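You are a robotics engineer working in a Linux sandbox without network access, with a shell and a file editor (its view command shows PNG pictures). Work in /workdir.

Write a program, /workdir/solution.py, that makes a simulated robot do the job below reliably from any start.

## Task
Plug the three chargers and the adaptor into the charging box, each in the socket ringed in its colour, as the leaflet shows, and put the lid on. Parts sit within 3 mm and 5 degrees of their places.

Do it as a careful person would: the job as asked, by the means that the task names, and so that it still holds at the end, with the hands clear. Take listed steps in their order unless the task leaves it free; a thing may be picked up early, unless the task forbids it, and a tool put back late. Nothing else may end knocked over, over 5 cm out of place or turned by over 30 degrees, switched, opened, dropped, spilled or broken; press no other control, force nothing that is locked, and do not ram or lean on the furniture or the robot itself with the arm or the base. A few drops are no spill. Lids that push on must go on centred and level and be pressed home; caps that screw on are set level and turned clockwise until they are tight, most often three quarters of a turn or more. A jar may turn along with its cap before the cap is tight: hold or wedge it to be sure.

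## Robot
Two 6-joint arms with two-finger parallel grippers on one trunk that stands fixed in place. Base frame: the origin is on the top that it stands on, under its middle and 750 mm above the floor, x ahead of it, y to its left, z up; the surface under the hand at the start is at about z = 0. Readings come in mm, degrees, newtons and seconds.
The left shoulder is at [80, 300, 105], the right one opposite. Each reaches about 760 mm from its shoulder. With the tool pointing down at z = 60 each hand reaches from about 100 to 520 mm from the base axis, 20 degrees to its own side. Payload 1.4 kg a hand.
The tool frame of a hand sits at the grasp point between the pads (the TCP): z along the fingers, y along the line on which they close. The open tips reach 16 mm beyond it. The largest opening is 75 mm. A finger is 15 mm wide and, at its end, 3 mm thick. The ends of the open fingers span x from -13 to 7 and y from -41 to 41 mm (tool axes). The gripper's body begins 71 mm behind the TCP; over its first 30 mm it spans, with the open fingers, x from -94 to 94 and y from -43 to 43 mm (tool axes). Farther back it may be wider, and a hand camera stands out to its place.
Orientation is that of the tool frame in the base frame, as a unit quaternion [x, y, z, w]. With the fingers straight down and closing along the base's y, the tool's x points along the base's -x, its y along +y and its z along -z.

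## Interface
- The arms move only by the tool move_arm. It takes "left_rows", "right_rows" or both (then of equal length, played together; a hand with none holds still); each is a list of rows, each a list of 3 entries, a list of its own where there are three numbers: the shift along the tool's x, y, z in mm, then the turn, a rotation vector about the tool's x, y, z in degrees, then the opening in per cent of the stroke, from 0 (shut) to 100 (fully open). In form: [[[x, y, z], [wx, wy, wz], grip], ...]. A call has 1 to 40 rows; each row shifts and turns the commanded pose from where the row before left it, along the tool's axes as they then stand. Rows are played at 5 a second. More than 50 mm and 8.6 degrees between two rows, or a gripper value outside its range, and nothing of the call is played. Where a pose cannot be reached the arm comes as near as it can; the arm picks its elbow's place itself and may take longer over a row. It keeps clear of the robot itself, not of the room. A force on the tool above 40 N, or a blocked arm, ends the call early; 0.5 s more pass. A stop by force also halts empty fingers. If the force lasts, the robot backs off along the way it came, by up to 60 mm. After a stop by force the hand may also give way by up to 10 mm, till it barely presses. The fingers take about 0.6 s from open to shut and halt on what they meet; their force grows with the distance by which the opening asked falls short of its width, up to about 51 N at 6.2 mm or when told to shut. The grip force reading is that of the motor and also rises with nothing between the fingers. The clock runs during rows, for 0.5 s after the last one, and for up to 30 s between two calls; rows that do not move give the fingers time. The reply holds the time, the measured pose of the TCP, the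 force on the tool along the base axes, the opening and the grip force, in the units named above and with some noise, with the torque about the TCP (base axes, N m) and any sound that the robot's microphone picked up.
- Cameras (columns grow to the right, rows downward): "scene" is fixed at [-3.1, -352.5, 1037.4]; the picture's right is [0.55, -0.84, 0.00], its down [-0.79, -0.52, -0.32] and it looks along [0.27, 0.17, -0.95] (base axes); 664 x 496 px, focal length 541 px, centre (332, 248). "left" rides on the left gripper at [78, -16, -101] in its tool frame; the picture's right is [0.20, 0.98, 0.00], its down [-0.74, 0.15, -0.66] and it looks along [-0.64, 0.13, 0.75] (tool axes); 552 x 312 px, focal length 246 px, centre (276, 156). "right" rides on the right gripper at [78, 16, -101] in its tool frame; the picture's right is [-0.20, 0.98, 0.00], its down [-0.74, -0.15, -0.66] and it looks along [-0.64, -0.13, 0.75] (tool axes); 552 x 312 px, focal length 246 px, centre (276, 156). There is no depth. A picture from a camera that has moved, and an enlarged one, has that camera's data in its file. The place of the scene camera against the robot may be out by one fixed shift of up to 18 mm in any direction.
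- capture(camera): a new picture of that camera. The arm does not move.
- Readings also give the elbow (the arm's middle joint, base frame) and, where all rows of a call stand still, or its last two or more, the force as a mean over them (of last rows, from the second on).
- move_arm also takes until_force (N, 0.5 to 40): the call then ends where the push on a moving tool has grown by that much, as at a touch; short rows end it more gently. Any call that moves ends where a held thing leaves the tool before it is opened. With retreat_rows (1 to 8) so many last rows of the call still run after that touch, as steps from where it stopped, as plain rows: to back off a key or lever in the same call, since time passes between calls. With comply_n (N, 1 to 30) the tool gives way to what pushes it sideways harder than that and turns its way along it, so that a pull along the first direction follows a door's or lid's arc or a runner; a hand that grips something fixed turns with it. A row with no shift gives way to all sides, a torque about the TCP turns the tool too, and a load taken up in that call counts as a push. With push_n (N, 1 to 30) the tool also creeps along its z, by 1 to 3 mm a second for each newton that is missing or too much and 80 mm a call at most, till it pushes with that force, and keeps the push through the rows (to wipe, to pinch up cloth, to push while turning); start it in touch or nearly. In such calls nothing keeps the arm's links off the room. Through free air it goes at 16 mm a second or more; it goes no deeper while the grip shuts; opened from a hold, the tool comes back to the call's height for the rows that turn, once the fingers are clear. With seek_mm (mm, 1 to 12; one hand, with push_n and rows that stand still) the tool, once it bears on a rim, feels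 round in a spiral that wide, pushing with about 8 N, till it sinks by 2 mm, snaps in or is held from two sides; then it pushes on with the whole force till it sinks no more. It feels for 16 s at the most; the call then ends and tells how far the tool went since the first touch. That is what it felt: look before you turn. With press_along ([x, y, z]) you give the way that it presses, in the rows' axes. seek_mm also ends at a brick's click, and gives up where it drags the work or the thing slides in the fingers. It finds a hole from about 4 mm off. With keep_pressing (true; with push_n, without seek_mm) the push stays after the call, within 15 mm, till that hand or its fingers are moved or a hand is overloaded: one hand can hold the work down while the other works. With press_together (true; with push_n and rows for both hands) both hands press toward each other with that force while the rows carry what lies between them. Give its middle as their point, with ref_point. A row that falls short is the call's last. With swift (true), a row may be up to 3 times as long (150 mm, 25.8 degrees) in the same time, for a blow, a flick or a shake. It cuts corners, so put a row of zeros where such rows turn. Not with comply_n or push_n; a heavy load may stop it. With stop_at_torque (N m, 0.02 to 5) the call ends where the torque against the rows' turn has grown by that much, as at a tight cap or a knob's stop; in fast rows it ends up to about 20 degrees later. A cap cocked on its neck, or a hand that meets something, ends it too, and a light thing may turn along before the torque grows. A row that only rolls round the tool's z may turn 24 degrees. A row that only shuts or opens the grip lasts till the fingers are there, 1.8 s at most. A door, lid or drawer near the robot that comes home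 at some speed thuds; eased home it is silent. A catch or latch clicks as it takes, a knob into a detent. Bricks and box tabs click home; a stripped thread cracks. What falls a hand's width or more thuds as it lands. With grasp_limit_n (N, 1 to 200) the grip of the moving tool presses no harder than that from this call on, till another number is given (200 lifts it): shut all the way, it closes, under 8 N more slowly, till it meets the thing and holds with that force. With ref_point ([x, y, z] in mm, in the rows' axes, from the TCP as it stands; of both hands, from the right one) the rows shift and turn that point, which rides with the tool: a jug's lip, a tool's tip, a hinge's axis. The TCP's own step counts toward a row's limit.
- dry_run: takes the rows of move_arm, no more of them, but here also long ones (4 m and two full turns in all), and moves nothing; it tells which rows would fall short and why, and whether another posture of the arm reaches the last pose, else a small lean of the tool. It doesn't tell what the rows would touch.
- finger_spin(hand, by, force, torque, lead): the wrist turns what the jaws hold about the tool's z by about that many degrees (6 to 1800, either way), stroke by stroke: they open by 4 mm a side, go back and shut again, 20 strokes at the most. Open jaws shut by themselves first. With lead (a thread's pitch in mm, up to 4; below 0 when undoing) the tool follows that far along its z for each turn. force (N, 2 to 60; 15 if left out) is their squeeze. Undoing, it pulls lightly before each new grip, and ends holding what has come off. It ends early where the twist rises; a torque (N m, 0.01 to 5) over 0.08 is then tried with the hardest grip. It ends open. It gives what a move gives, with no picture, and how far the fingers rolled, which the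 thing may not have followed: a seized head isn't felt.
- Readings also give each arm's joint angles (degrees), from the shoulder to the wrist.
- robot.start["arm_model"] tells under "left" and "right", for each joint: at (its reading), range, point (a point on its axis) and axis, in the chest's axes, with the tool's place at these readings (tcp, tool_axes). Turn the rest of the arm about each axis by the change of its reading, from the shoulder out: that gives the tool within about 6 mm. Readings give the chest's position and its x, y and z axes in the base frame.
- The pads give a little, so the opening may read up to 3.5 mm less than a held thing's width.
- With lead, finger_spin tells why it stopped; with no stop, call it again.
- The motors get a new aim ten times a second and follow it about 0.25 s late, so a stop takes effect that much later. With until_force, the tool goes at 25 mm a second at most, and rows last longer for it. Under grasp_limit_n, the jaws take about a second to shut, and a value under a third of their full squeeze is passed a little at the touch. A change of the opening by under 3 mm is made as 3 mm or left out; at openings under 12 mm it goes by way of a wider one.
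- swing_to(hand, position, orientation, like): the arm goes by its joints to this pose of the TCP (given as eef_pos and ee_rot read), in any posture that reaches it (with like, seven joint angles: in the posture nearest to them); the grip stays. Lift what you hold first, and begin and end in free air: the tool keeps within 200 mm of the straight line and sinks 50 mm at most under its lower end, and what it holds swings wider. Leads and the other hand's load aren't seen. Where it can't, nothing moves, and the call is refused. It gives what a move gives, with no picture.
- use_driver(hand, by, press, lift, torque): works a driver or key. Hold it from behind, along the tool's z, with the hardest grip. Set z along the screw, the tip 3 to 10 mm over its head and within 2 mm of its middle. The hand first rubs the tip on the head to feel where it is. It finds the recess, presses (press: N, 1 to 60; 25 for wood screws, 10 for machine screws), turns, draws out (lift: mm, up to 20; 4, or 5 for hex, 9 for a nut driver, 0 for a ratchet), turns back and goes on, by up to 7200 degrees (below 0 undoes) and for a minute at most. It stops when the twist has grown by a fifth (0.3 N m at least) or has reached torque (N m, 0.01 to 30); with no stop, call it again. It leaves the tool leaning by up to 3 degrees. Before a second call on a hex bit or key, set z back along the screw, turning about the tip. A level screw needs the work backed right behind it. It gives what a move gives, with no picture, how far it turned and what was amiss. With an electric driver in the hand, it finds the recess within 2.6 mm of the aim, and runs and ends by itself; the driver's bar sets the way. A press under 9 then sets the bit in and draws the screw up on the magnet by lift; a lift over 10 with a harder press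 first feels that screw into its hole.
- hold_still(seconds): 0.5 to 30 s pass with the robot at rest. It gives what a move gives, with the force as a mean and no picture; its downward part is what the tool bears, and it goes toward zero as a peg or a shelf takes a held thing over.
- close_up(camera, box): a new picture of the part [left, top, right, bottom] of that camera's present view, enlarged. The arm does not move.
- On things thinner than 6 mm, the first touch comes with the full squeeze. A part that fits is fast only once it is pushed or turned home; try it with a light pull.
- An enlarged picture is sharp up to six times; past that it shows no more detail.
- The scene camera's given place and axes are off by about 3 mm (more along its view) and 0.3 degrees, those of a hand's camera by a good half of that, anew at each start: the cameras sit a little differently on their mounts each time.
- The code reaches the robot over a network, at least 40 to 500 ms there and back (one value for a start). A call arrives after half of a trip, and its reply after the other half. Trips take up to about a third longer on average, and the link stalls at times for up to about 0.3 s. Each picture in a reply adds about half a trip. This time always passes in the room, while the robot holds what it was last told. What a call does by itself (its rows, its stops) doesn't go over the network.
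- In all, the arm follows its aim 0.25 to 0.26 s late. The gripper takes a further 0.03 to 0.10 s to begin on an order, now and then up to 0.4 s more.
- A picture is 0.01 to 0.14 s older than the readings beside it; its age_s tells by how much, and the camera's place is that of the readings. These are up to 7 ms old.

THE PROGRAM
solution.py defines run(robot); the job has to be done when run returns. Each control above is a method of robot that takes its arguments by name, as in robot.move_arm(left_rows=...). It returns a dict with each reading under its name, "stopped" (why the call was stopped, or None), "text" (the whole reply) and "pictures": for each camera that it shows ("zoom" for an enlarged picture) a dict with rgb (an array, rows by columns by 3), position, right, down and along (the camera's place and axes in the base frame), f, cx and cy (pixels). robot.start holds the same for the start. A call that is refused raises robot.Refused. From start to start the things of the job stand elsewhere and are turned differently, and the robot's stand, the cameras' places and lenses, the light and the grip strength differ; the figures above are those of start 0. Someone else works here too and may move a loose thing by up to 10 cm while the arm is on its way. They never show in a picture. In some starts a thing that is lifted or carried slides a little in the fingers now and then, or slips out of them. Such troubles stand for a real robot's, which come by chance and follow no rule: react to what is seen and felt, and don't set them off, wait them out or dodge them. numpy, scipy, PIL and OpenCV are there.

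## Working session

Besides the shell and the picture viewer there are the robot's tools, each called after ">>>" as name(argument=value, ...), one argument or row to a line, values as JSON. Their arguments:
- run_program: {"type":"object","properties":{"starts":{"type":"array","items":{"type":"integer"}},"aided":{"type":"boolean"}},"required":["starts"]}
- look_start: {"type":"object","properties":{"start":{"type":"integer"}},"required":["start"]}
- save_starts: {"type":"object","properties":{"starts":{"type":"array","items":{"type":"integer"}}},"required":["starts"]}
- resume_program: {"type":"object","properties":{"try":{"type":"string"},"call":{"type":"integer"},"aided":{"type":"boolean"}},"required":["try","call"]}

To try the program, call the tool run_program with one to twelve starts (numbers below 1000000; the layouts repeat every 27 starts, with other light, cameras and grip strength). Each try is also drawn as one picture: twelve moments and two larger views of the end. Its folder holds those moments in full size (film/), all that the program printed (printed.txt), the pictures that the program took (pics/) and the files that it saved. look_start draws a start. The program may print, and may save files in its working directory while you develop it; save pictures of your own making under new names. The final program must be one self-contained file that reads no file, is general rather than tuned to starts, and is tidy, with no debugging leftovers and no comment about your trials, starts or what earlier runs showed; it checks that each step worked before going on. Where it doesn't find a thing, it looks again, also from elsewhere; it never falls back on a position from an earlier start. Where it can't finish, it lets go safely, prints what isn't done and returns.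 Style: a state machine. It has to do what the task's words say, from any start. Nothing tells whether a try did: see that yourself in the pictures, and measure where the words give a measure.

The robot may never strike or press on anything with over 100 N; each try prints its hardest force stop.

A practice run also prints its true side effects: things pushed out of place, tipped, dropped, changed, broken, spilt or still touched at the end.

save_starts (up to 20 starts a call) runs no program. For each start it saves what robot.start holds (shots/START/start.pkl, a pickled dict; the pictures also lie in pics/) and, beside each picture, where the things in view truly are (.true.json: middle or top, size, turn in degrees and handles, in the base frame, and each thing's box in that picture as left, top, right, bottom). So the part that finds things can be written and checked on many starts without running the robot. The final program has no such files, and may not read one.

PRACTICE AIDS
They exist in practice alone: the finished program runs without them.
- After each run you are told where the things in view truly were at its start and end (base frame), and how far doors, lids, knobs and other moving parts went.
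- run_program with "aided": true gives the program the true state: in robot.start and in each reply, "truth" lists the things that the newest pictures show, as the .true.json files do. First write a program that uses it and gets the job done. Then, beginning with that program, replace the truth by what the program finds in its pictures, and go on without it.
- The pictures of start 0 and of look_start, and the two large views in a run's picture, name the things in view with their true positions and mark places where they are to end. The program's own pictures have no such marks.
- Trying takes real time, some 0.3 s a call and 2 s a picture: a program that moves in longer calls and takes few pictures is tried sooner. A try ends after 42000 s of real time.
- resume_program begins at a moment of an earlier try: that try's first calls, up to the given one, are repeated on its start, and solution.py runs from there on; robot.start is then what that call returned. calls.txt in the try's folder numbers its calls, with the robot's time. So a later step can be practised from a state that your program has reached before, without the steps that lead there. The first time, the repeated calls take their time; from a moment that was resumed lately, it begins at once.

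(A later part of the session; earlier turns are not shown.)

View /workdir/view/a.png

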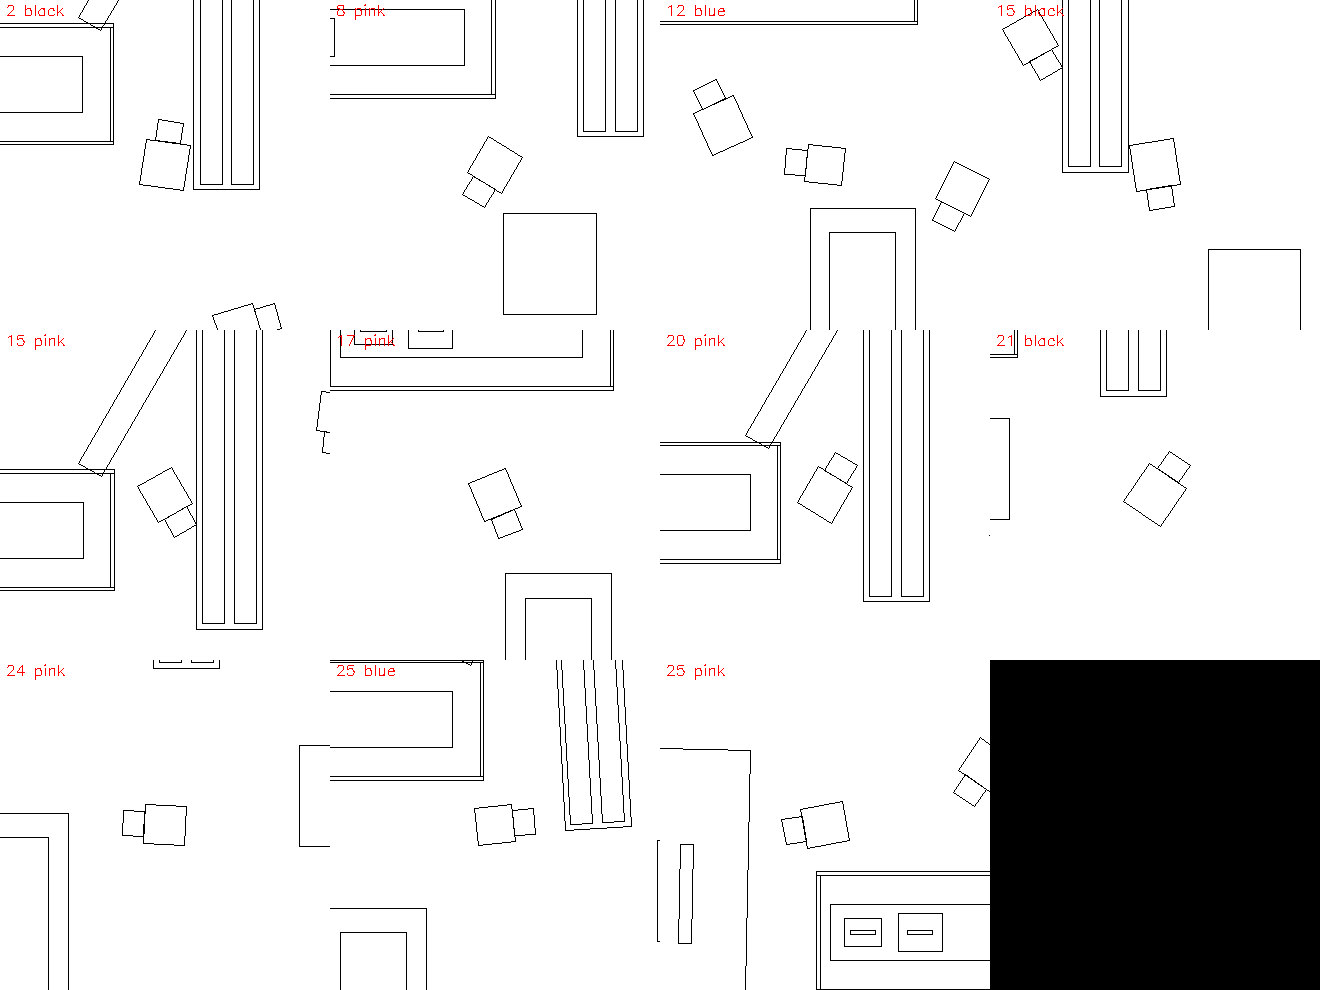

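```bash
cd /workdir; cat build.sh; wc -l src/*.py dev/*.py
```

```text
#!/bin/bash
cd /workdir; cat src/[0-9]*.py > dev/sol.py; cat dev/sol.py "$@" > solution.py; python3 -m py_compile solution.py
  121 src/10_geometry.py
   82 src/20_things.py
   86 src/30_kinematics.py
  127 src/40_arm.py
  262 src/60_planning.py
   65 dev/boxfit.py
   24 dev/calfit.py
   35 dev/exp1.py
   29 dev/exp2.py
   21 dev/fake.py
   43 dev/kin.py
   11 dev/mont.py
   15 dev/plantest.py
  678 dev/sol.py
   14 dev/summ.py
   22 dev/truth.py
   20 dev/vis.py
   20 dev/why.py
 1675 total
```

```bash
cd /workdir; cat src/10_geometry.py src/20_things.py src/30_kinematics.py
```

```text
"""Plug three chargers and an adaptor into the charging box and put the lid on.

A lying plug cannot be pushed into a socket with the grasp that lifts it, so it
is stood in the slot of the charger holder and taken again from above.  The
joint readings are too coarse for the pin holes: every grasp and insertion is
aimed by fitting the things' edges in the hand camera's pictures.

Lengths are in mm, poses are 4 x 4 matrices in the base frame.
"""
import itertools
import math

import cv2
import numpy as np
from scipy.optimize import least_squares
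from scipy.spatial.transform import Rotation


class Setback(Exception):
    """A step did not work out; the state machine decides what comes next."""


# ---------------------------------------------------------------- geometry

def pose(rotation=None, position=(0, 0, 0)):
    out = np.eye(4)
    if rotation is not None:
        out[:3, :3] = rotation
    out[:3, 3] = position
    return out


def shift(x=0.0, y=0.0, z=0.0):
    return pose(None, (x, y, z))


def spin(axis, radians):
    """Turns about coordinate axis 0, 1 or 2, for one angle or an array of them."""
    radians = np.asarray(radians, float)
    out = np.tile(np.eye(4), radians.shape + (1, 1))
    i, j = (axis + 1) % 3, (axis + 2) % 3
    out[..., i, i] = out[..., j, j] = np.cos(radians)
    out[..., j, i] = np.sin(radians)
    out[..., i, j] = -np.sin(radians)
    return out


def turn(axis, degrees):
    return spin("xyz".index(axis), np.radians(degrees))


def inverse(a):
    return np.linalg.inv(a)


def carry(a, points):
    """Points (n, 3) moved by one pose or by a stack of poses."""
    moved = np.asarray(points, float) @ np.swapaxes(a[..., :3, :3], -1, -2)
    return moved + (a[:3, 3] if a.ndim == 2 else a[..., None, :3, 3])


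def unit(v):
    v = np.asarray(v, float)
    return v / np.maximum(np.linalg.norm(v, axis=-1, keepdims=True), 1e-9)


def nudged(a, step):
    """The pose shifted by step[:3] and turned about its origin by step[3:]."""
    return pose(cv2.Rodrigues(np.asarray(step[3:], float))[0] @ a[:3, :3], a[:3, 3] + step[:3])


def offset(a, b):
    """The step for which nudged(a, step) is b."""
    return np.r_[b[:3, 3] - a[:3, 3], Rotation.from_matrix(b[:3, :3] @ a[:3, :3].T).as_rotvec()]


def gap(a, b):
    """Distance and angle (degrees) between two poses."""
    step = offset(a, b)
    return np.linalg.norm(step[:3]), math.degrees(np.linalg.norm(step[3:]))


def heading(a):
    return math.degrees(math.atan2(a[1, 0], a[0, 0]))


def standing(x, y, yaw=0.0, z=0.0):
    return shift(x, y, z) @ turn("z", yaw)


class Block:
    """A cuboid with rounded edges."""

    def __init__(self, low, high, radius=0.0, frame=None):
        low, high = np.array(low, float), np.array(high, float)
        self.half = (high - low) / 2
        self.radius = radius
        self.frame = (np.eye(4) if frame is None else frame) @ pose(None, (low + high) / 2)

    def at(self, frame):
        return Block(-self.half, self.half, self.radius, frame @ self.frame)

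    def corners(self):
        return carry(self.frame, self.half * list(itertools.product((-1, 1), repeat=3)))

    def distance(self, points):
        over = np.abs((points - self.frame[:3, 3]) @ self.frame[:3, :3]) - self.half
        return np.linalg.norm(np.maximum(over, 0), axis=-1) + np.minimum(over.max(-1), 0)

    def hides(self, eye, points, skin=0.3):
        """Which of the points the block covers as seen from the eye."""
        back = inverse(self.frame)
        start = carry(back, eye)
        ray = carry(back, points) - start
        ray = np.where(np.abs(ray) < 1e-9, 1e-9, ray)
        half = self.half - skin
        a, b = (-half - start) / ray, (half - start) / ray
        enter, leave = np.minimum(a, b).max(1), np.maximum(a, b).min(1)
        return (enter < leave) & (enter < 1) & (leave > 0)


# ---------------------------------------------------------------- the things

PIN_LENGTH, PIN_SPACING, PIN_RADIUS = 19.0, 19.0, 2.0
BOX_HEIGHT, STRIP_TOP, RAIL_TOP = 82.0, 33.0, 27.0
RING_RADII, HOLE_RADIUS = (16.2, 21.0), 3.0
LID_LIP, LID_TOP, HANDLE_TOP, HANDLE_WIDTH = 6.0, 10.0, 35.0, 12.0
SOCKETS = {"blue": 88.0, "black": 36.0, "pink": -16.0, "grey": -68.0}  # in the leaflet's order


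class Thing:
    """A rigid thing made of blocks; pose is None until it has been seen."""

    def __init__(self, name, blocks):
        self.name, self.blocks, self.pose = name, blocks, None

    def solids(self, at=None):
        return [block.at(self.pose if at is None else at) for block in self.blocks]

    def surface(self, spacing=9.0):
        """Points along the blocks' edges, to test the thing when it is carried."""
        points = []
        for block in self.blocks:
            ticks = [np.linspace(-h, h, max(2, int(2 * h / spacing) + 1)) for h in block.half]
            grid = np.array(list(itertools.product(*ticks)))
            points.append(carry(block.frame, grid[(np.abs(grid) >= block.half - 1e-6).sum(1) >= 2]))
        return np.vstack(points)


class Plug(Thing):
    """Origin between the pins' roots, x along the pair of pins, pins along -z."""

    def __init__(self, name, width, depth, height, overhang=0.0):
        self.size = np.array([width, depth, height])
        self.middle = np.array([-overhang, 0, height / 2])
        self.symmetric = overhang == 0
        reach = PIN_SPACING / 2 + PIN_RADIUS
        super().__init__(name, [
            Block(self.middle - self.size / 2, self.middle + self.size / 2, 2.5),
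            Block((-reach, -PIN_RADIUS, -PIN_LENGTH), (reach, PIN_RADIUS, 0))])

    def resting(self, face, x, y, yaw, floor=0.0):
        """Its pose with a face of LIES on a level floor and its body's middle over x, y."""
        turned = turn("z", yaw) @ LIES[face]
        height = floor + np.abs(turned[2, :3]) @ self.size / 2
        return shift(x, y, height) @ turned @ pose(None, -self.middle)

    def centre(self):
        return carry(self.pose, self.middle)

    def face(self):
        return max(LIES, key=lambda name: LIES[name][2, :3] @ self.pose[2, :3])


LIES = {"back": turn("x", 90), "front": turn("x", -90), "left": turn("y", -90),
        "right": turn("y", 90), "top": turn("x", 180), "bottom": np.eye(4)}


def make_plugs():
    return [Plug("blue", 34, 26, 34), Plug("black", 40, 34, 42),
            Plug("pink", 36, 28, 38), Plug("grey", 66, 40, 36, overhang=14.0)]


def make_box():
    """Origin under its middle, y along the row of sockets toward the blue one."""
    walls = [Block((x, -130, 0), (x + 3, 130, BOX_HEIGHT), 0.8) for x in (-55, 52)]
    walls += [Block((-52, y, 0), (52, y + 3, BOX_HEIGHT), 0.8) for y in (-130, 127)]
    return Thing("box", walls + [Block((-25.5, -102, 0), (25.5, 118, STRIP_TOP), 1.0)])


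def make_holder():
    """Origin under its middle, x along the slot."""
    rails = [Block((-135, y, 4), (135, y + 20, RAIL_TOP), 0.5) for y in (-24.5, 4.5)]
    return Thing("holder", rails + [Block((-140, -30, 0), (140, 30, 4), 0.5)])


def make_lid():
    """Origin under its middle, x along its length."""
    return Thing("lid", [
        Block((-131, -56, LID_LIP), (131, 56, LID_TOP), 1.0),
        Block((-45, -HANDLE_WIDTH / 2, LID_TOP), (45, HANDLE_WIDTH / 2, HANDLE_TOP), 2.0)])


# ---------------------------------------------------------------- an arm's shape

BASES = {"left": np.array([60.0, 300.0, 0.0]), "right": np.array([60.0, -300.0, 0.0])}
SHOULDER, UPPER_ARM, FOREARM, WRIST = (20.0, 105.0), 264.0, (245.0, 60.0), 74.0
FLANGE = turn("y", 90) @ shift(44.0, 0, 166.3)
JOINT_LIMITS = np.radians([[-140, 140], [-80, 110], [-66, 85], [-88, 88], [-72, 72], [-118, 118]])
STROKE = 75.0
FINGER_BACK = ([-75, -56, -50, -32, 16], [-96, -96, -75, -48, -6])  # tool z, x of the slanted edge
FINGER_THICKNESS = ([-75, -52, -12, 16], [21, 21, 7, 3])
FINGER_FRONT, FINGER_TIP = 7.0, 16.0


def camera_mount(side):
    s = 1 if side == "right" else -1
    axes = [[-0.203 * s, 0.9792, 0], [-0.7385, -0.153 * s, -0.6567], [-0.643, -0.1333 * s, 0.7542]]
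    return pose(Rotation.from_matrix(np.array(axes).T).as_matrix(), (77.8, 16.05 * s, -101.35))


def link_frames(q):
    """Frames of upper arm, forearm, wrist and tool over the arm's base, for joints (..., 6)."""
    q = np.moveaxis(np.asarray(q, float), -1, 0)
    upper = spin(2, q[0]) @ shift(SHOULDER[0], 0, SHOULDER[1]) @ spin(1, q[1])
    fore = upper @ shift(z=UPPER_ARM) @ spin(1, q[2])
    wrist = fore @ shift(FOREARM[0], 0, FOREARM[1]) @ spin(1, q[3])
    return upper, fore, wrist, wrist @ shift(WRIST) @ spin(2, q[4]) @ spin(0, q[5]) @ FLANGE


def solve_joints(tool):
    """Joints for tool poses (..., 4, 4) over the arm's base; NaN beyond its length."""
    hub = tool @ inverse(FLANGE)
    yaw = np.arctan2(hub[..., 1, 3], hub[..., 0, 3])
    hub = spin(2, -yaw) @ hub
    pitch = np.arctan2(-hub[..., 2, 0], hub[..., 0, 0])
    out = hub[..., 0, 3] - SHOULDER[0] - WRIST * np.cos(pitch)
    up = hub[..., 2, 3] - SHOULDER[1] + WRIST * np.sin(pitch)
    span = np.hypot(out, up)
    cosine = (UPPER_ARM ** 2 + span ** 2 - math.hypot(*FOREARM) ** 2) / (2 * UPPER_ARM * span)
    lean = np.arctan2(out, up) - np.arccos(np.where(np.abs(cosine) <= 1, cosine, np.nan))
    slope = np.arctan2(UPPER_ARM * np.cos(lean) - up, out - UPPER_ARM * np.sin(lean))
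    slope = slope + math.atan2(FOREARM[1], FOREARM[0])
    return np.stack([yaw, lean, slope - lean, pitch - slope,
                     np.arcsin(np.clip(hub[..., 1, 0], -1, 1)),
                     np.arctan2(-hub[..., 1, 2], hub[..., 1, 1])], -1)


def joint_margin(q):
    """Degrees to the nearest joint limit; negative where the joints cannot be had."""
    margin = np.minimum(q - JOINT_LIMITS[:, 0], JOINT_LIMITS[:, 1] - q).min(-1)
    return np.degrees(np.nan_to_num(margin, nan=-1.0))


def hand_balls(side, opening):
    """Balls (x, y, z, radius) that fill the hand, swollen by the doubt about its turn."""
    balls = []
    for z in (14, 9, 3, -4, -12, -21, -31, -42, -54, -64):
        radius = np.interp(z, *FINGER_THICKNESS) / 2
        low, high = np.interp(z, *FINGER_BACK) + radius, FINGER_FRONT - radius
        for x in np.linspace(low, high, int((high - low) / (3 + radius)) + 2):
            balls += [(x, s * (opening / 2 + radius), z, radius) for s in (-1, 1)]
    balls += [(x, y, -80, 17) for x in np.linspace(-82, -7, 4) for y in (-30, -10, 10, 30)]
    balls += [(-44, 0, -110, 31), (-44, 0, -140, 31), (-44, 0, -170, 36), (-83, 0, -185, 38),
              (-86, 0, -104, 16)]
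    lens = np.array([88, 18 if side == "right" else -18, -112])
    balls += [(*((1 - t) * np.array([-15, 0, -126]) + t * lens), 7) for t in np.linspace(0.15, 0.8, 6)]
    balls = np.array(balls + [(*lens, 17)], float)
    balls[:, 3] += 0.025 * np.linalg.norm(balls[:, :3], axis=1)
    return balls


LINK_BALLS = (np.array([(0, 0, z, 42) for z in np.linspace(40, UPPER_ARM, 6)]),
              np.array([(x, 0, FOREARM[1], 38) for x in np.linspace(45, FOREARM[0], 6)]),
              np.array([(40, 0, 20, 42)]))


def finger_outlines(opening):
    """Corner points of convex pieces that cover the fingers and the palm in a picture."""
    pieces = []
    for s in (-1, 1):
        for levels in ((FINGER_TIP, -12), (-12, -32, -52, -75)):
            pieces.append(np.array([
                (x, s * (opening / 2 + y), z) for z in levels
                for x in (FINGER_FRONT, np.interp(z, *FINGER_BACK))
                for y in (0, np.interp(z, *FINGER_THICKNESS))]))
    return pieces + [Block((-96, -60, -85), (FINGER_FRONT, 60, -63)).corners()]
```

```bash
cd /workdir; cat src/40_arm.py src/60_planning.py
```

```text
# ---------------------------------------------------------------- moving an arm

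class Arm:
    """One arm: its calibrated kinematics, what it holds, and its moves."""

    # Doubt about the joints' zeros, the base's place and lean, and the camera's place.
    DOUBT = np.r_[np.radians([2.0] * 6), 10, 10, 4, np.radians([0.4, 0.4, 0.05]), 1.2, 1.2, 1.2]

    def __init__(self, link, side):
        self.link, self.side = link, side
        self.errors = np.zeros(len(self.DOUBT))
        self.sightings = []
        self.opening = STROKE
        self.held = None
        self.in_hand = None

    def reading(self, name):
        return self.link.readings[f"{self.side}_{name}"]

    def width(self):
        return float(self.reading("width"))

    def joints(self):
        read = pose(Rotation.from_quat(self.reading("ee_rot")).as_matrix(), self.reading("eef_pos"))
        return solve_joints(pose(None, -BASES[self.side]) @ read)

    def base(self, errors=None):
        return nudged(pose(None, BASES[self.side]), (self.errors if errors is None else errors)[6:12])

    def mount(self, errors=None):
        return pose(None, (self.errors if errors is None else errors)[12:]) @ camera_mount(self.side)

    def tool(self, q=None, errors=None):
        """Where the tool truly is at these joint readings."""
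        errors = self.errors if errors is None else errors
        return self.base(errors) @ link_frames((self.joints() if q is None else q) + errors[:6])[3]

    def solve(self, tool):
        return solve_joints(inverse(self.base()) @ tool) - self.errors[:6]

    def calibrate(self, camera):
        """Refit the arm's errors, given where its camera truly is now."""
        self.sightings.append((self.joints(), camera))
        q = np.array([joints for joints, _ in self.sightings])
        seen = np.array([where for _, where in self.sightings])

        def misfit(scaled):
            errors = scaled * self.DOUBT
            tools, true = self.tool(q, errors), seen @ inverse(self.mount(errors))
            turns = Rotation.from_matrix(true[:, :3, :3] @ np.swapaxes(tools[:, :3, :3], 1, 2))
            misses = np.c_[(true - tools)[:, :3, 3] / 1.0, np.degrees(turns.as_rotvec()) / 0.3]
            return np.r_[(misses / (1 + misses ** 2 / 9) ** 0.25).ravel(), scaled]

        self.errors = least_squares(misfit, self.errors / self.DOUBT).x * self.DOUBT

    def balls(self, q, opening):
        """Centres (n, m, 3) and radii (m) of the balls of hand and links; the links come last."""
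        *links, tool = [self.base() @ frame for frame in link_frames(np.atleast_2d(q) + self.errors[:6])]
        parts = [(tool, hand_balls(self.side, opening))] + list(zip(links[::-1], LINK_BALLS[::-1]))
        return (np.concatenate([carry(frame, balls[:, :3]) for frame, balls in parts], 1),
                np.concatenate([balls[:, 3] for _, balls in parts]))

    def grip_value(self):
        return float(np.clip(100 * self.opening / STROKE, 0, 100))

    def play(self, path, **options):
        """Run through joint readings, one row each; returns why it stopped early, or None."""
        tools = link_frames(np.vstack([self.joints(), path]))[3]
        steps = inverse(tools[:-1]) @ tools[1:]
        turns = np.degrees(Rotation.from_matrix(steps[:, :3, :3]).as_rotvec())
        rows = [[step[:3, 3].round(3).tolist(), twist.round(3).tolist(), self.grip_value()]
                for step, twist in zip(steps, turns)]
        for first in range(0, len(rows), 40):
            stopped = self.link.move(self.side, rows[first:first + 40], **options)
            if stopped:
                return stopped
        return None

    def wait(self, rows=2, **options):
        return self.link.move(self.side, [[[0, 0, 0], [0, 0, 0], self.grip_value()]] * rows, **options)

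    def set_opening(self, opening):
        self.opening = min(opening, STROKE)
        self.wait(4)

    def line(self, goal, pace=20.0, **options):
        """Move the tool straight to a pose, by pace mm a row."""
        start = self.tool()
        distance, angle = gap(start, goal)
        count = math.ceil(max(distance / pace, angle / 6, 1))
        step = offset(start, goal)
        path = self.solve(np.array([nudged(start, step * k / count) for k in range(1, count + 1)]))
        if joint_margin(path[-1]) < -1.5 or np.isnan(path).any():
            raise Setback(f"the {self.side} arm cannot reach its aim")
        return self.play(np.vstack([path, path[-1]]), **options)

    def settle(self, goal, within=1.0, tries=4, pace=20.0):
        """Move to a pose and make up for the joints' friction."""
        for _ in range(tries):
            stopped = self.line(goal, pace)
            if stopped:
                raise Setback(f"the {self.side} arm was stopped: {stopped}")
            distance, angle = gap(self.tool(), goal)
            if distance < within and angle < max(0.6, within / 2):
                break


class Link:
    """The calls to the robot, and its newest readings."""

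    def __init__(self, robot):
        self.robot, self.readings = robot, dict(robot.start)

    def move(self, side, rows, **options):
        try:
            reply = self.robot.move_arm(**{f"{side}_rows": rows}, **options)
        except self.robot.Refused as refusal:
            raise Setback(f"a move was refused: {refusal}") from None
        self.readings.update(reply)
        return reply["stopped"]

    def picture(self, camera, box=None):
        if box is None:
            return self.robot.capture(camera=camera)["pictures"][camera]
        return self.robot.close_up(camera=camera, box=box)["pictures"]["zoom"]


# ---------------------------------------------------------------- free space

class World:
    """What is known of the table, and how much room an arm has over it."""

    FIXTURES = [Block((-120, -48, 0), (48, 48, 110)), Block((-300, -30, 0), (26, 30, 900))]
    LEAFLET_SLOPE = 0.42  # mm that it leans back for each mm of height

    def __init__(self, arms):
        self.arms = arms
        self.box, self.holder, self.lid = make_box(), make_holder(), make_lid()
        self.plugs = make_plugs()
        self.table = TableMap()

    def things(self, without=()):
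        return [thing for thing in [self.box, self.holder, self.lid] + self.plugs
                if thing.pose is not None and thing not in without
                and all(thing is not arm.held for arm in self.arms.values())]

    def solids(self, without=()):
        blocks = [block for thing in self.things(without) for block in thing.solids()]
        if self.box.pose is not None:
            cord = self.box.pose @ standing(55, -108, -30)
            blocks.append(Block((0, -12, 0), (300, 12, 20), frame=cord))
        feet = [Block(base - (42, 42, 0), base + (50, 42, 135)) for base in BASES.values()]
        return blocks + self.FIXTURES + feet

    def socket(self, plug, box=None):
        box = self.box.pose if box is None else box
        return box @ standing(0, SOCKETS[plug.name], 90, STRIP_TOP)

    def distance(self, points, radii, solids):
        """Room (n) that rows of balls (n, m, 3) have from the solids, the leaflet and the walls."""
        room = (self.table.room(points, self.LEAFLET_SLOPE) - radii).min(1)
        low, high = (points - radii[:, None]).min(1), (points + radii[:, None]).max(1)
        for block in solids:
            corners = block.corners()
            near = ((low < corners.max(0) + 40) & (high > corners.min(0) - 40)).all(1)
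            if near.any():
                room[near] = np.minimum(room[near], (block.distance(points[near]) - radii).min(1))
        return np.minimum(room, 40.0)

    def room(self, arm, q, opening, without=(), load=None):
        """Room from the things and height over the table at each of the joint readings q."""
        points, radii = arm.balls(q, opening)
        upper = len(LINK_BALLS[0])
        own, own_radii = points[:, -upper:], radii[-upper:]
        points, radii = points[:, :-upper], radii[:-upper]
        hand = len(radii) - len(LINK_BALLS[1]) - len(LINK_BALLS[2])
        bulky = np.flatnonzero(radii[:hand] > 15)
        apart = np.linalg.norm(points[:, bulky, None] - own[:, None], axis=-1)
        room = (apart - radii[bulky, None] - own_radii).min((1, 2))
        if load is not None:
            points = np.concatenate([points, carry(arm.tool(np.atleast_2d(q)), load)], 1)
            radii = np.r_[radii, np.zeros(len(load))]
        for other in self.arms.values():
            if other is not arm:
                centres, sizes = other.balls(other.joints(), STROKE)
                for centre, size in zip(centres[0, sizes > 20], sizes[sizes > 20]):
                    apart = np.linalg.norm(points[:, radii > 15] - centre, axis=-1)
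                    room = np.minimum(room, (apart - radii[radii > 15] - size - 25).min(1))
        room = np.minimum(room, self.distance(points, radii, self.solids(without)))
        return room, (points[..., 2] - radii).min(1)


def raised(arm, q, height):
    """Joint readings that lift the tool straight up, letting it lean out where it must."""
    path = [q]
    while (tool := arm.tool(path[-1]))[2, 3] < height - 1:
        outward = np.array([math.sin(path[-1][0]), -math.cos(path[-1][0]), 0])
        rise = [0, 0, min(15, height - tool[2, 3])]
        options = arm.solve(np.array([nudged(tool, np.r_[rise, lean * outward])
                                      for lean in np.radians(np.arange(0, 12, 1.5))]))
        fine = joint_margin(options) >= min(2.5, joint_margin(path[-1]))
        if not fine.any():
            break
        path.append(options[fine.argmax()])
    return path


def in_rows(corners):
    """A path of joint readings cut into rows, with a short rest at each corner."""
    rows = []
    for a, b in zip(corners[:-1], corners[1:]):
        tools = link_frames(np.linspace(a, b, 9))[3]
        distance, angle = np.max([gap(s, t) for s, t in zip(tools[:-1], tools[1:])], 0) * 8
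        count = math.ceil(max(distance / 35, angle / 7.5, 1e-6))
        rows += list(np.linspace(a, b, count + 1)[1:]) + [b] * (count > 1)
    return np.array(rows + [corners[-1]])


def route(world, arm, goal, without=(), wanted=20.0):
    """Rows to the joint readings `goal` along the lowest path with room to spare."""
    start = arm.joints()
    load = None if arm.held is None else carry(arm.in_hand, arm.held.surface())
    opening = arm.width()

    def drawn_in(q, posture):
        return np.r_[q[0], np.radians(posture), q[4:]]

    def candidates():
        yield [start, goal]
        for posture in (None, (0, 8, 62), (-15, 10, 55), (-35, 25, 50)):
            for height in (85, 115, 145, 185, 240):
                up, down = raised(arm, start, height), raised(arm, goal, height)[::-1]
                middle = [drawn_in(q, posture) for q in (up[-1], down[0])] if posture else []
                yield up + middle + down

    best, best_spare = None, -np.inf
    for corners in candidates():
        rows = in_rows(corners)
        fine = np.vstack([start, rows])
        fine = np.vstack([np.linspace(a, b, 4)[:-1] for a, b in zip(fine[:-1], fine[1:])])
        room = np.minimum(*world.room(arm, fine, opening, without, load))
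        hand = carry(arm.tool(fine), [(0, 0, 0)])[:, 0]
        need = np.minimum.reduce([np.full(len(room), wanted)] + [
            room[end] - 2 + 0.15 * np.linalg.norm(hand - hand[end], axis=1) for end in (0, -1)])
        spare = (room - need).min()
        if spare >= 0:
            return rows
        if spare > best_spare and (room >= min(3, room[0] - 1, room[-1] - 1)).all():
            best, best_spare = rows, spare
    if best is None:
        raise Setback(f"no free way for the {arm.side} arm")
    return best


# ---------------------------------------------------------------- grasps and regrasps

class Grasp:
    """The tool's pose in a thing's frame, with the width that the fingers close on."""

    def __init__(self, frame, width, cost=0.0):
        self.frame, self.width, self.cost = frame, width, cost

    def opening(self, spare):
        return min(STROKE, self.width + 2 * spare)


def plug_grasps(plug):
    """Grasps across a plug's width or depth, from all round and to three depths."""
    grasps = []
    for axis, sign, angle in itertools.product((0, 1), (1, -1), range(-178, 180, 4)):
        closing, sideways = sign * np.eye(3)[axis], np.eye(3)[1 - axis]
        along = math.sin(math.radians(angle)) * sideways - math.cos(math.radians(angle)) * np.eye(3)[2]
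        across = np.cross(closing, along)
        middle = plug.middle * (1, 1, 1) if axis == 0 else plug.middle * (0.5, 1, 1)
        inside = plug.size / 2 - 5.0 - 6.5 * np.abs(across)
        for depth, cost in ((10, 0.0), (3, 0.2), (-1, 0.6)) if abs(angle) < 32 else ((10, 0.0),):
            tip = middle + np.clip(depth * along, -inside, inside)
            frame = pose(np.c_[across, closing, along], tip - FINGER_TIP * along)
            grasps.append(Grasp(frame, plug.size[axis], cost))
    return grasps


class Station:
    """A pose in which a plug can rest: on the table, in the holder or in its socket."""

    LIFT = {"table": 35.0, "holder": 35.0, "socket": 30.0}
    SPARE = {"table": 9.0, "holder": 9.0, "socket": 3.0}  # of each open finger

    def __init__(self, kind, where, cost=0.0):
        self.kind, self.pose, self.cost = kind, where, cost


def grasp_costs(world, arm, plug, stations, grasps):
    """How awkward each grasp is at each station; infinite where it cannot be made."""
    frames = np.array([grasp.frame for grasp in grasps])
    costs = np.full((len(stations), len(grasps)), np.inf)
    widths = np.array([grasp.width for grasp in grasps])
    for kind in {station.kind for station in stations}:
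        rows = np.array([i for i, station in enumerate(stations) if station.kind == kind])
        tools = np.array([stations[i].pose for i in rows])[:, None] @ frames
        tilt = np.degrees(np.arctan2(tools[..., 2, 0], -tools[..., 2, 2]))  # > 0: camera up
        level = np.abs(tools[..., 2, 1]) < 0.45
        low, high = (-31, 3) if kind == "socket" else (-63, 52)
        i, j = np.nonzero(level & (tilt > low) & (tilt < high))
        if not len(i):
            continue
        tools, tilt = tools[i, j], tilt[i, j]
        q = arm.solve(tools)
        margin = np.minimum(joint_margin(q), joint_margin(arm.solve(shift(z=Station.LIFT[kind]) @ tools)))
        for width in np.unique(widths):
            k = np.flatnonzero((margin > 3) & (widths[j] == width))
            if not len(k):
                continue
            opening = min(STROKE, width + 2 * Station.SPARE[kind])
            room, height = world.room(arm, q[k], opening, without=[plug])
            cost = 1 + 3 / np.maximum(room, 0.1) + 2 / margin[k] + 1 / np.maximum(height, 0.1)
            if kind == "socket":
                pins_abreast = np.abs(frames[j[k], 0, 1]) > 0.7
                cost += np.where(pins_abreast, ((tilt[k] + 14) / 14) ** 2, 1 + ((tilt[k] + 22) / 14) ** 2)
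            else:
                cost += (tilt[k] / 70) ** 2
            costs[rows[i[k]], j[k]] = np.where((room > 1.0) & (height > 1.5), cost, np.inf)
    return costs + [grasp.cost for grasp in grasps] + [[station.cost] for station in stations]


class Regrasps:
    """The cheapest chain of grasps and stations that brings a plug into its socket."""

    def __init__(self, world, plug, arms, with_table):
        self.world, self.plug, self.arms = world, plug, arms
        self.grasps = plug_grasps(plug)
        turns = (0, 180) if plug.symmetric else (0,)
        self.stations = [Station("socket", world.socket(plug) @ turn("z", a)) for a in turns]
        self.stations += self.holder_stations() + (self.table_stations() if with_table else [])
        self.costs = np.hstack([grasp_costs(world, arm, plug, self.stations, self.grasps) for arm in arms])
        self.remaining = np.array([0 if s.kind == "socket" else np.inf for s in self.stations])
        for _ in range(4):
            self.onward = (self.costs + self.remaining[:, None]).min(0)
            self.remaining = np.minimum(self.remaining, (self.costs + self.onward).min(1))

    def room_for(self, where, without):
        points = carry(where, self.plug.surface())[None]
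        return self.world.distance(points, np.zeros(points.shape[1]), self.world.solids(without))[0]

    def holder_stations(self):
        holder, stations = self.world.holder, []
        if holder.pose is None:
            return []
        for x, yaw in itertools.product(range(-105, 106, 15), (0, 180)):
            where = holder.pose @ standing(x, 0, yaw, RAIL_TOP) @ shift(-self.plug.middle[0])
            if self.room_for(where, [self.plug, holder]) > 12:
                stations.append(Station("holder", where, abs(x) / 600))
        return stations

    def table_stations(self):
        spots = self.world.table.bare_spots(40)
        flat = np.c_[spots, np.full(len(spots), 15.0)][:, None]
        spots = spots[self.world.distance(flat, np.array([45.0]), self.world.solids([self.plug])) > 12]
        detour = sum(np.linalg.norm(spots - thing.pose[:2, 3], axis=1)
                     for thing in (self.plug, self.world.holder) if thing.pose is not None)
        chosen = []
        for k in np.argsort(detour):
            if len(chosen) < 16 and all(np.linalg.norm(spots[k] - spots[c]) > 65 for c in chosen):
                chosen.append(k)
        face = self.plug.face()
        faces = ("back", "front") if face in ("top", "bottom") else (face,)
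        return [Station("table", self.plug.resting(face, *spots[k], yaw), 0.5 + detour[k] / 1000)
                for k in chosen for face in faces for yaw in range(0, 360, 30)]

    def first_grasp(self, shunned=()):
        """Cost, arm and grasp with which to take the plug from where it is."""
        here = [Station("holder" if self.plug.face() == "bottom" else "table", self.plug.pose)]
        total = self.onward + np.hstack([
            grasp_costs(self.world, arm, self.plug, here, self.grasps)[0] for arm in self.arms])
        options = list(itertools.product(self.arms, self.grasps))
        for side, frame in shunned:
            total += [2.0 * (arm.side == side and gap(grasp.frame, frame)[1] < 10) for arm, grasp in options]
        best = int(total.argmin())
        return (total[best], *options[best])

    def next_station(self, arm, grasp, shunned=()):
        """Cost and station to which the arm best takes the plug that it holds with this grasp."""
        total = grasp_costs(self.world, arm, self.plug, self.stations, [grasp])[:, 0] + self.remaining
        for where in shunned:
            total += [2.0 * (s.kind != "socket" and gap(s.pose, where)[0] < 25) for s in self.stations]
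        best = int(total.argmin())
        return total[best], self.stations[best]
```

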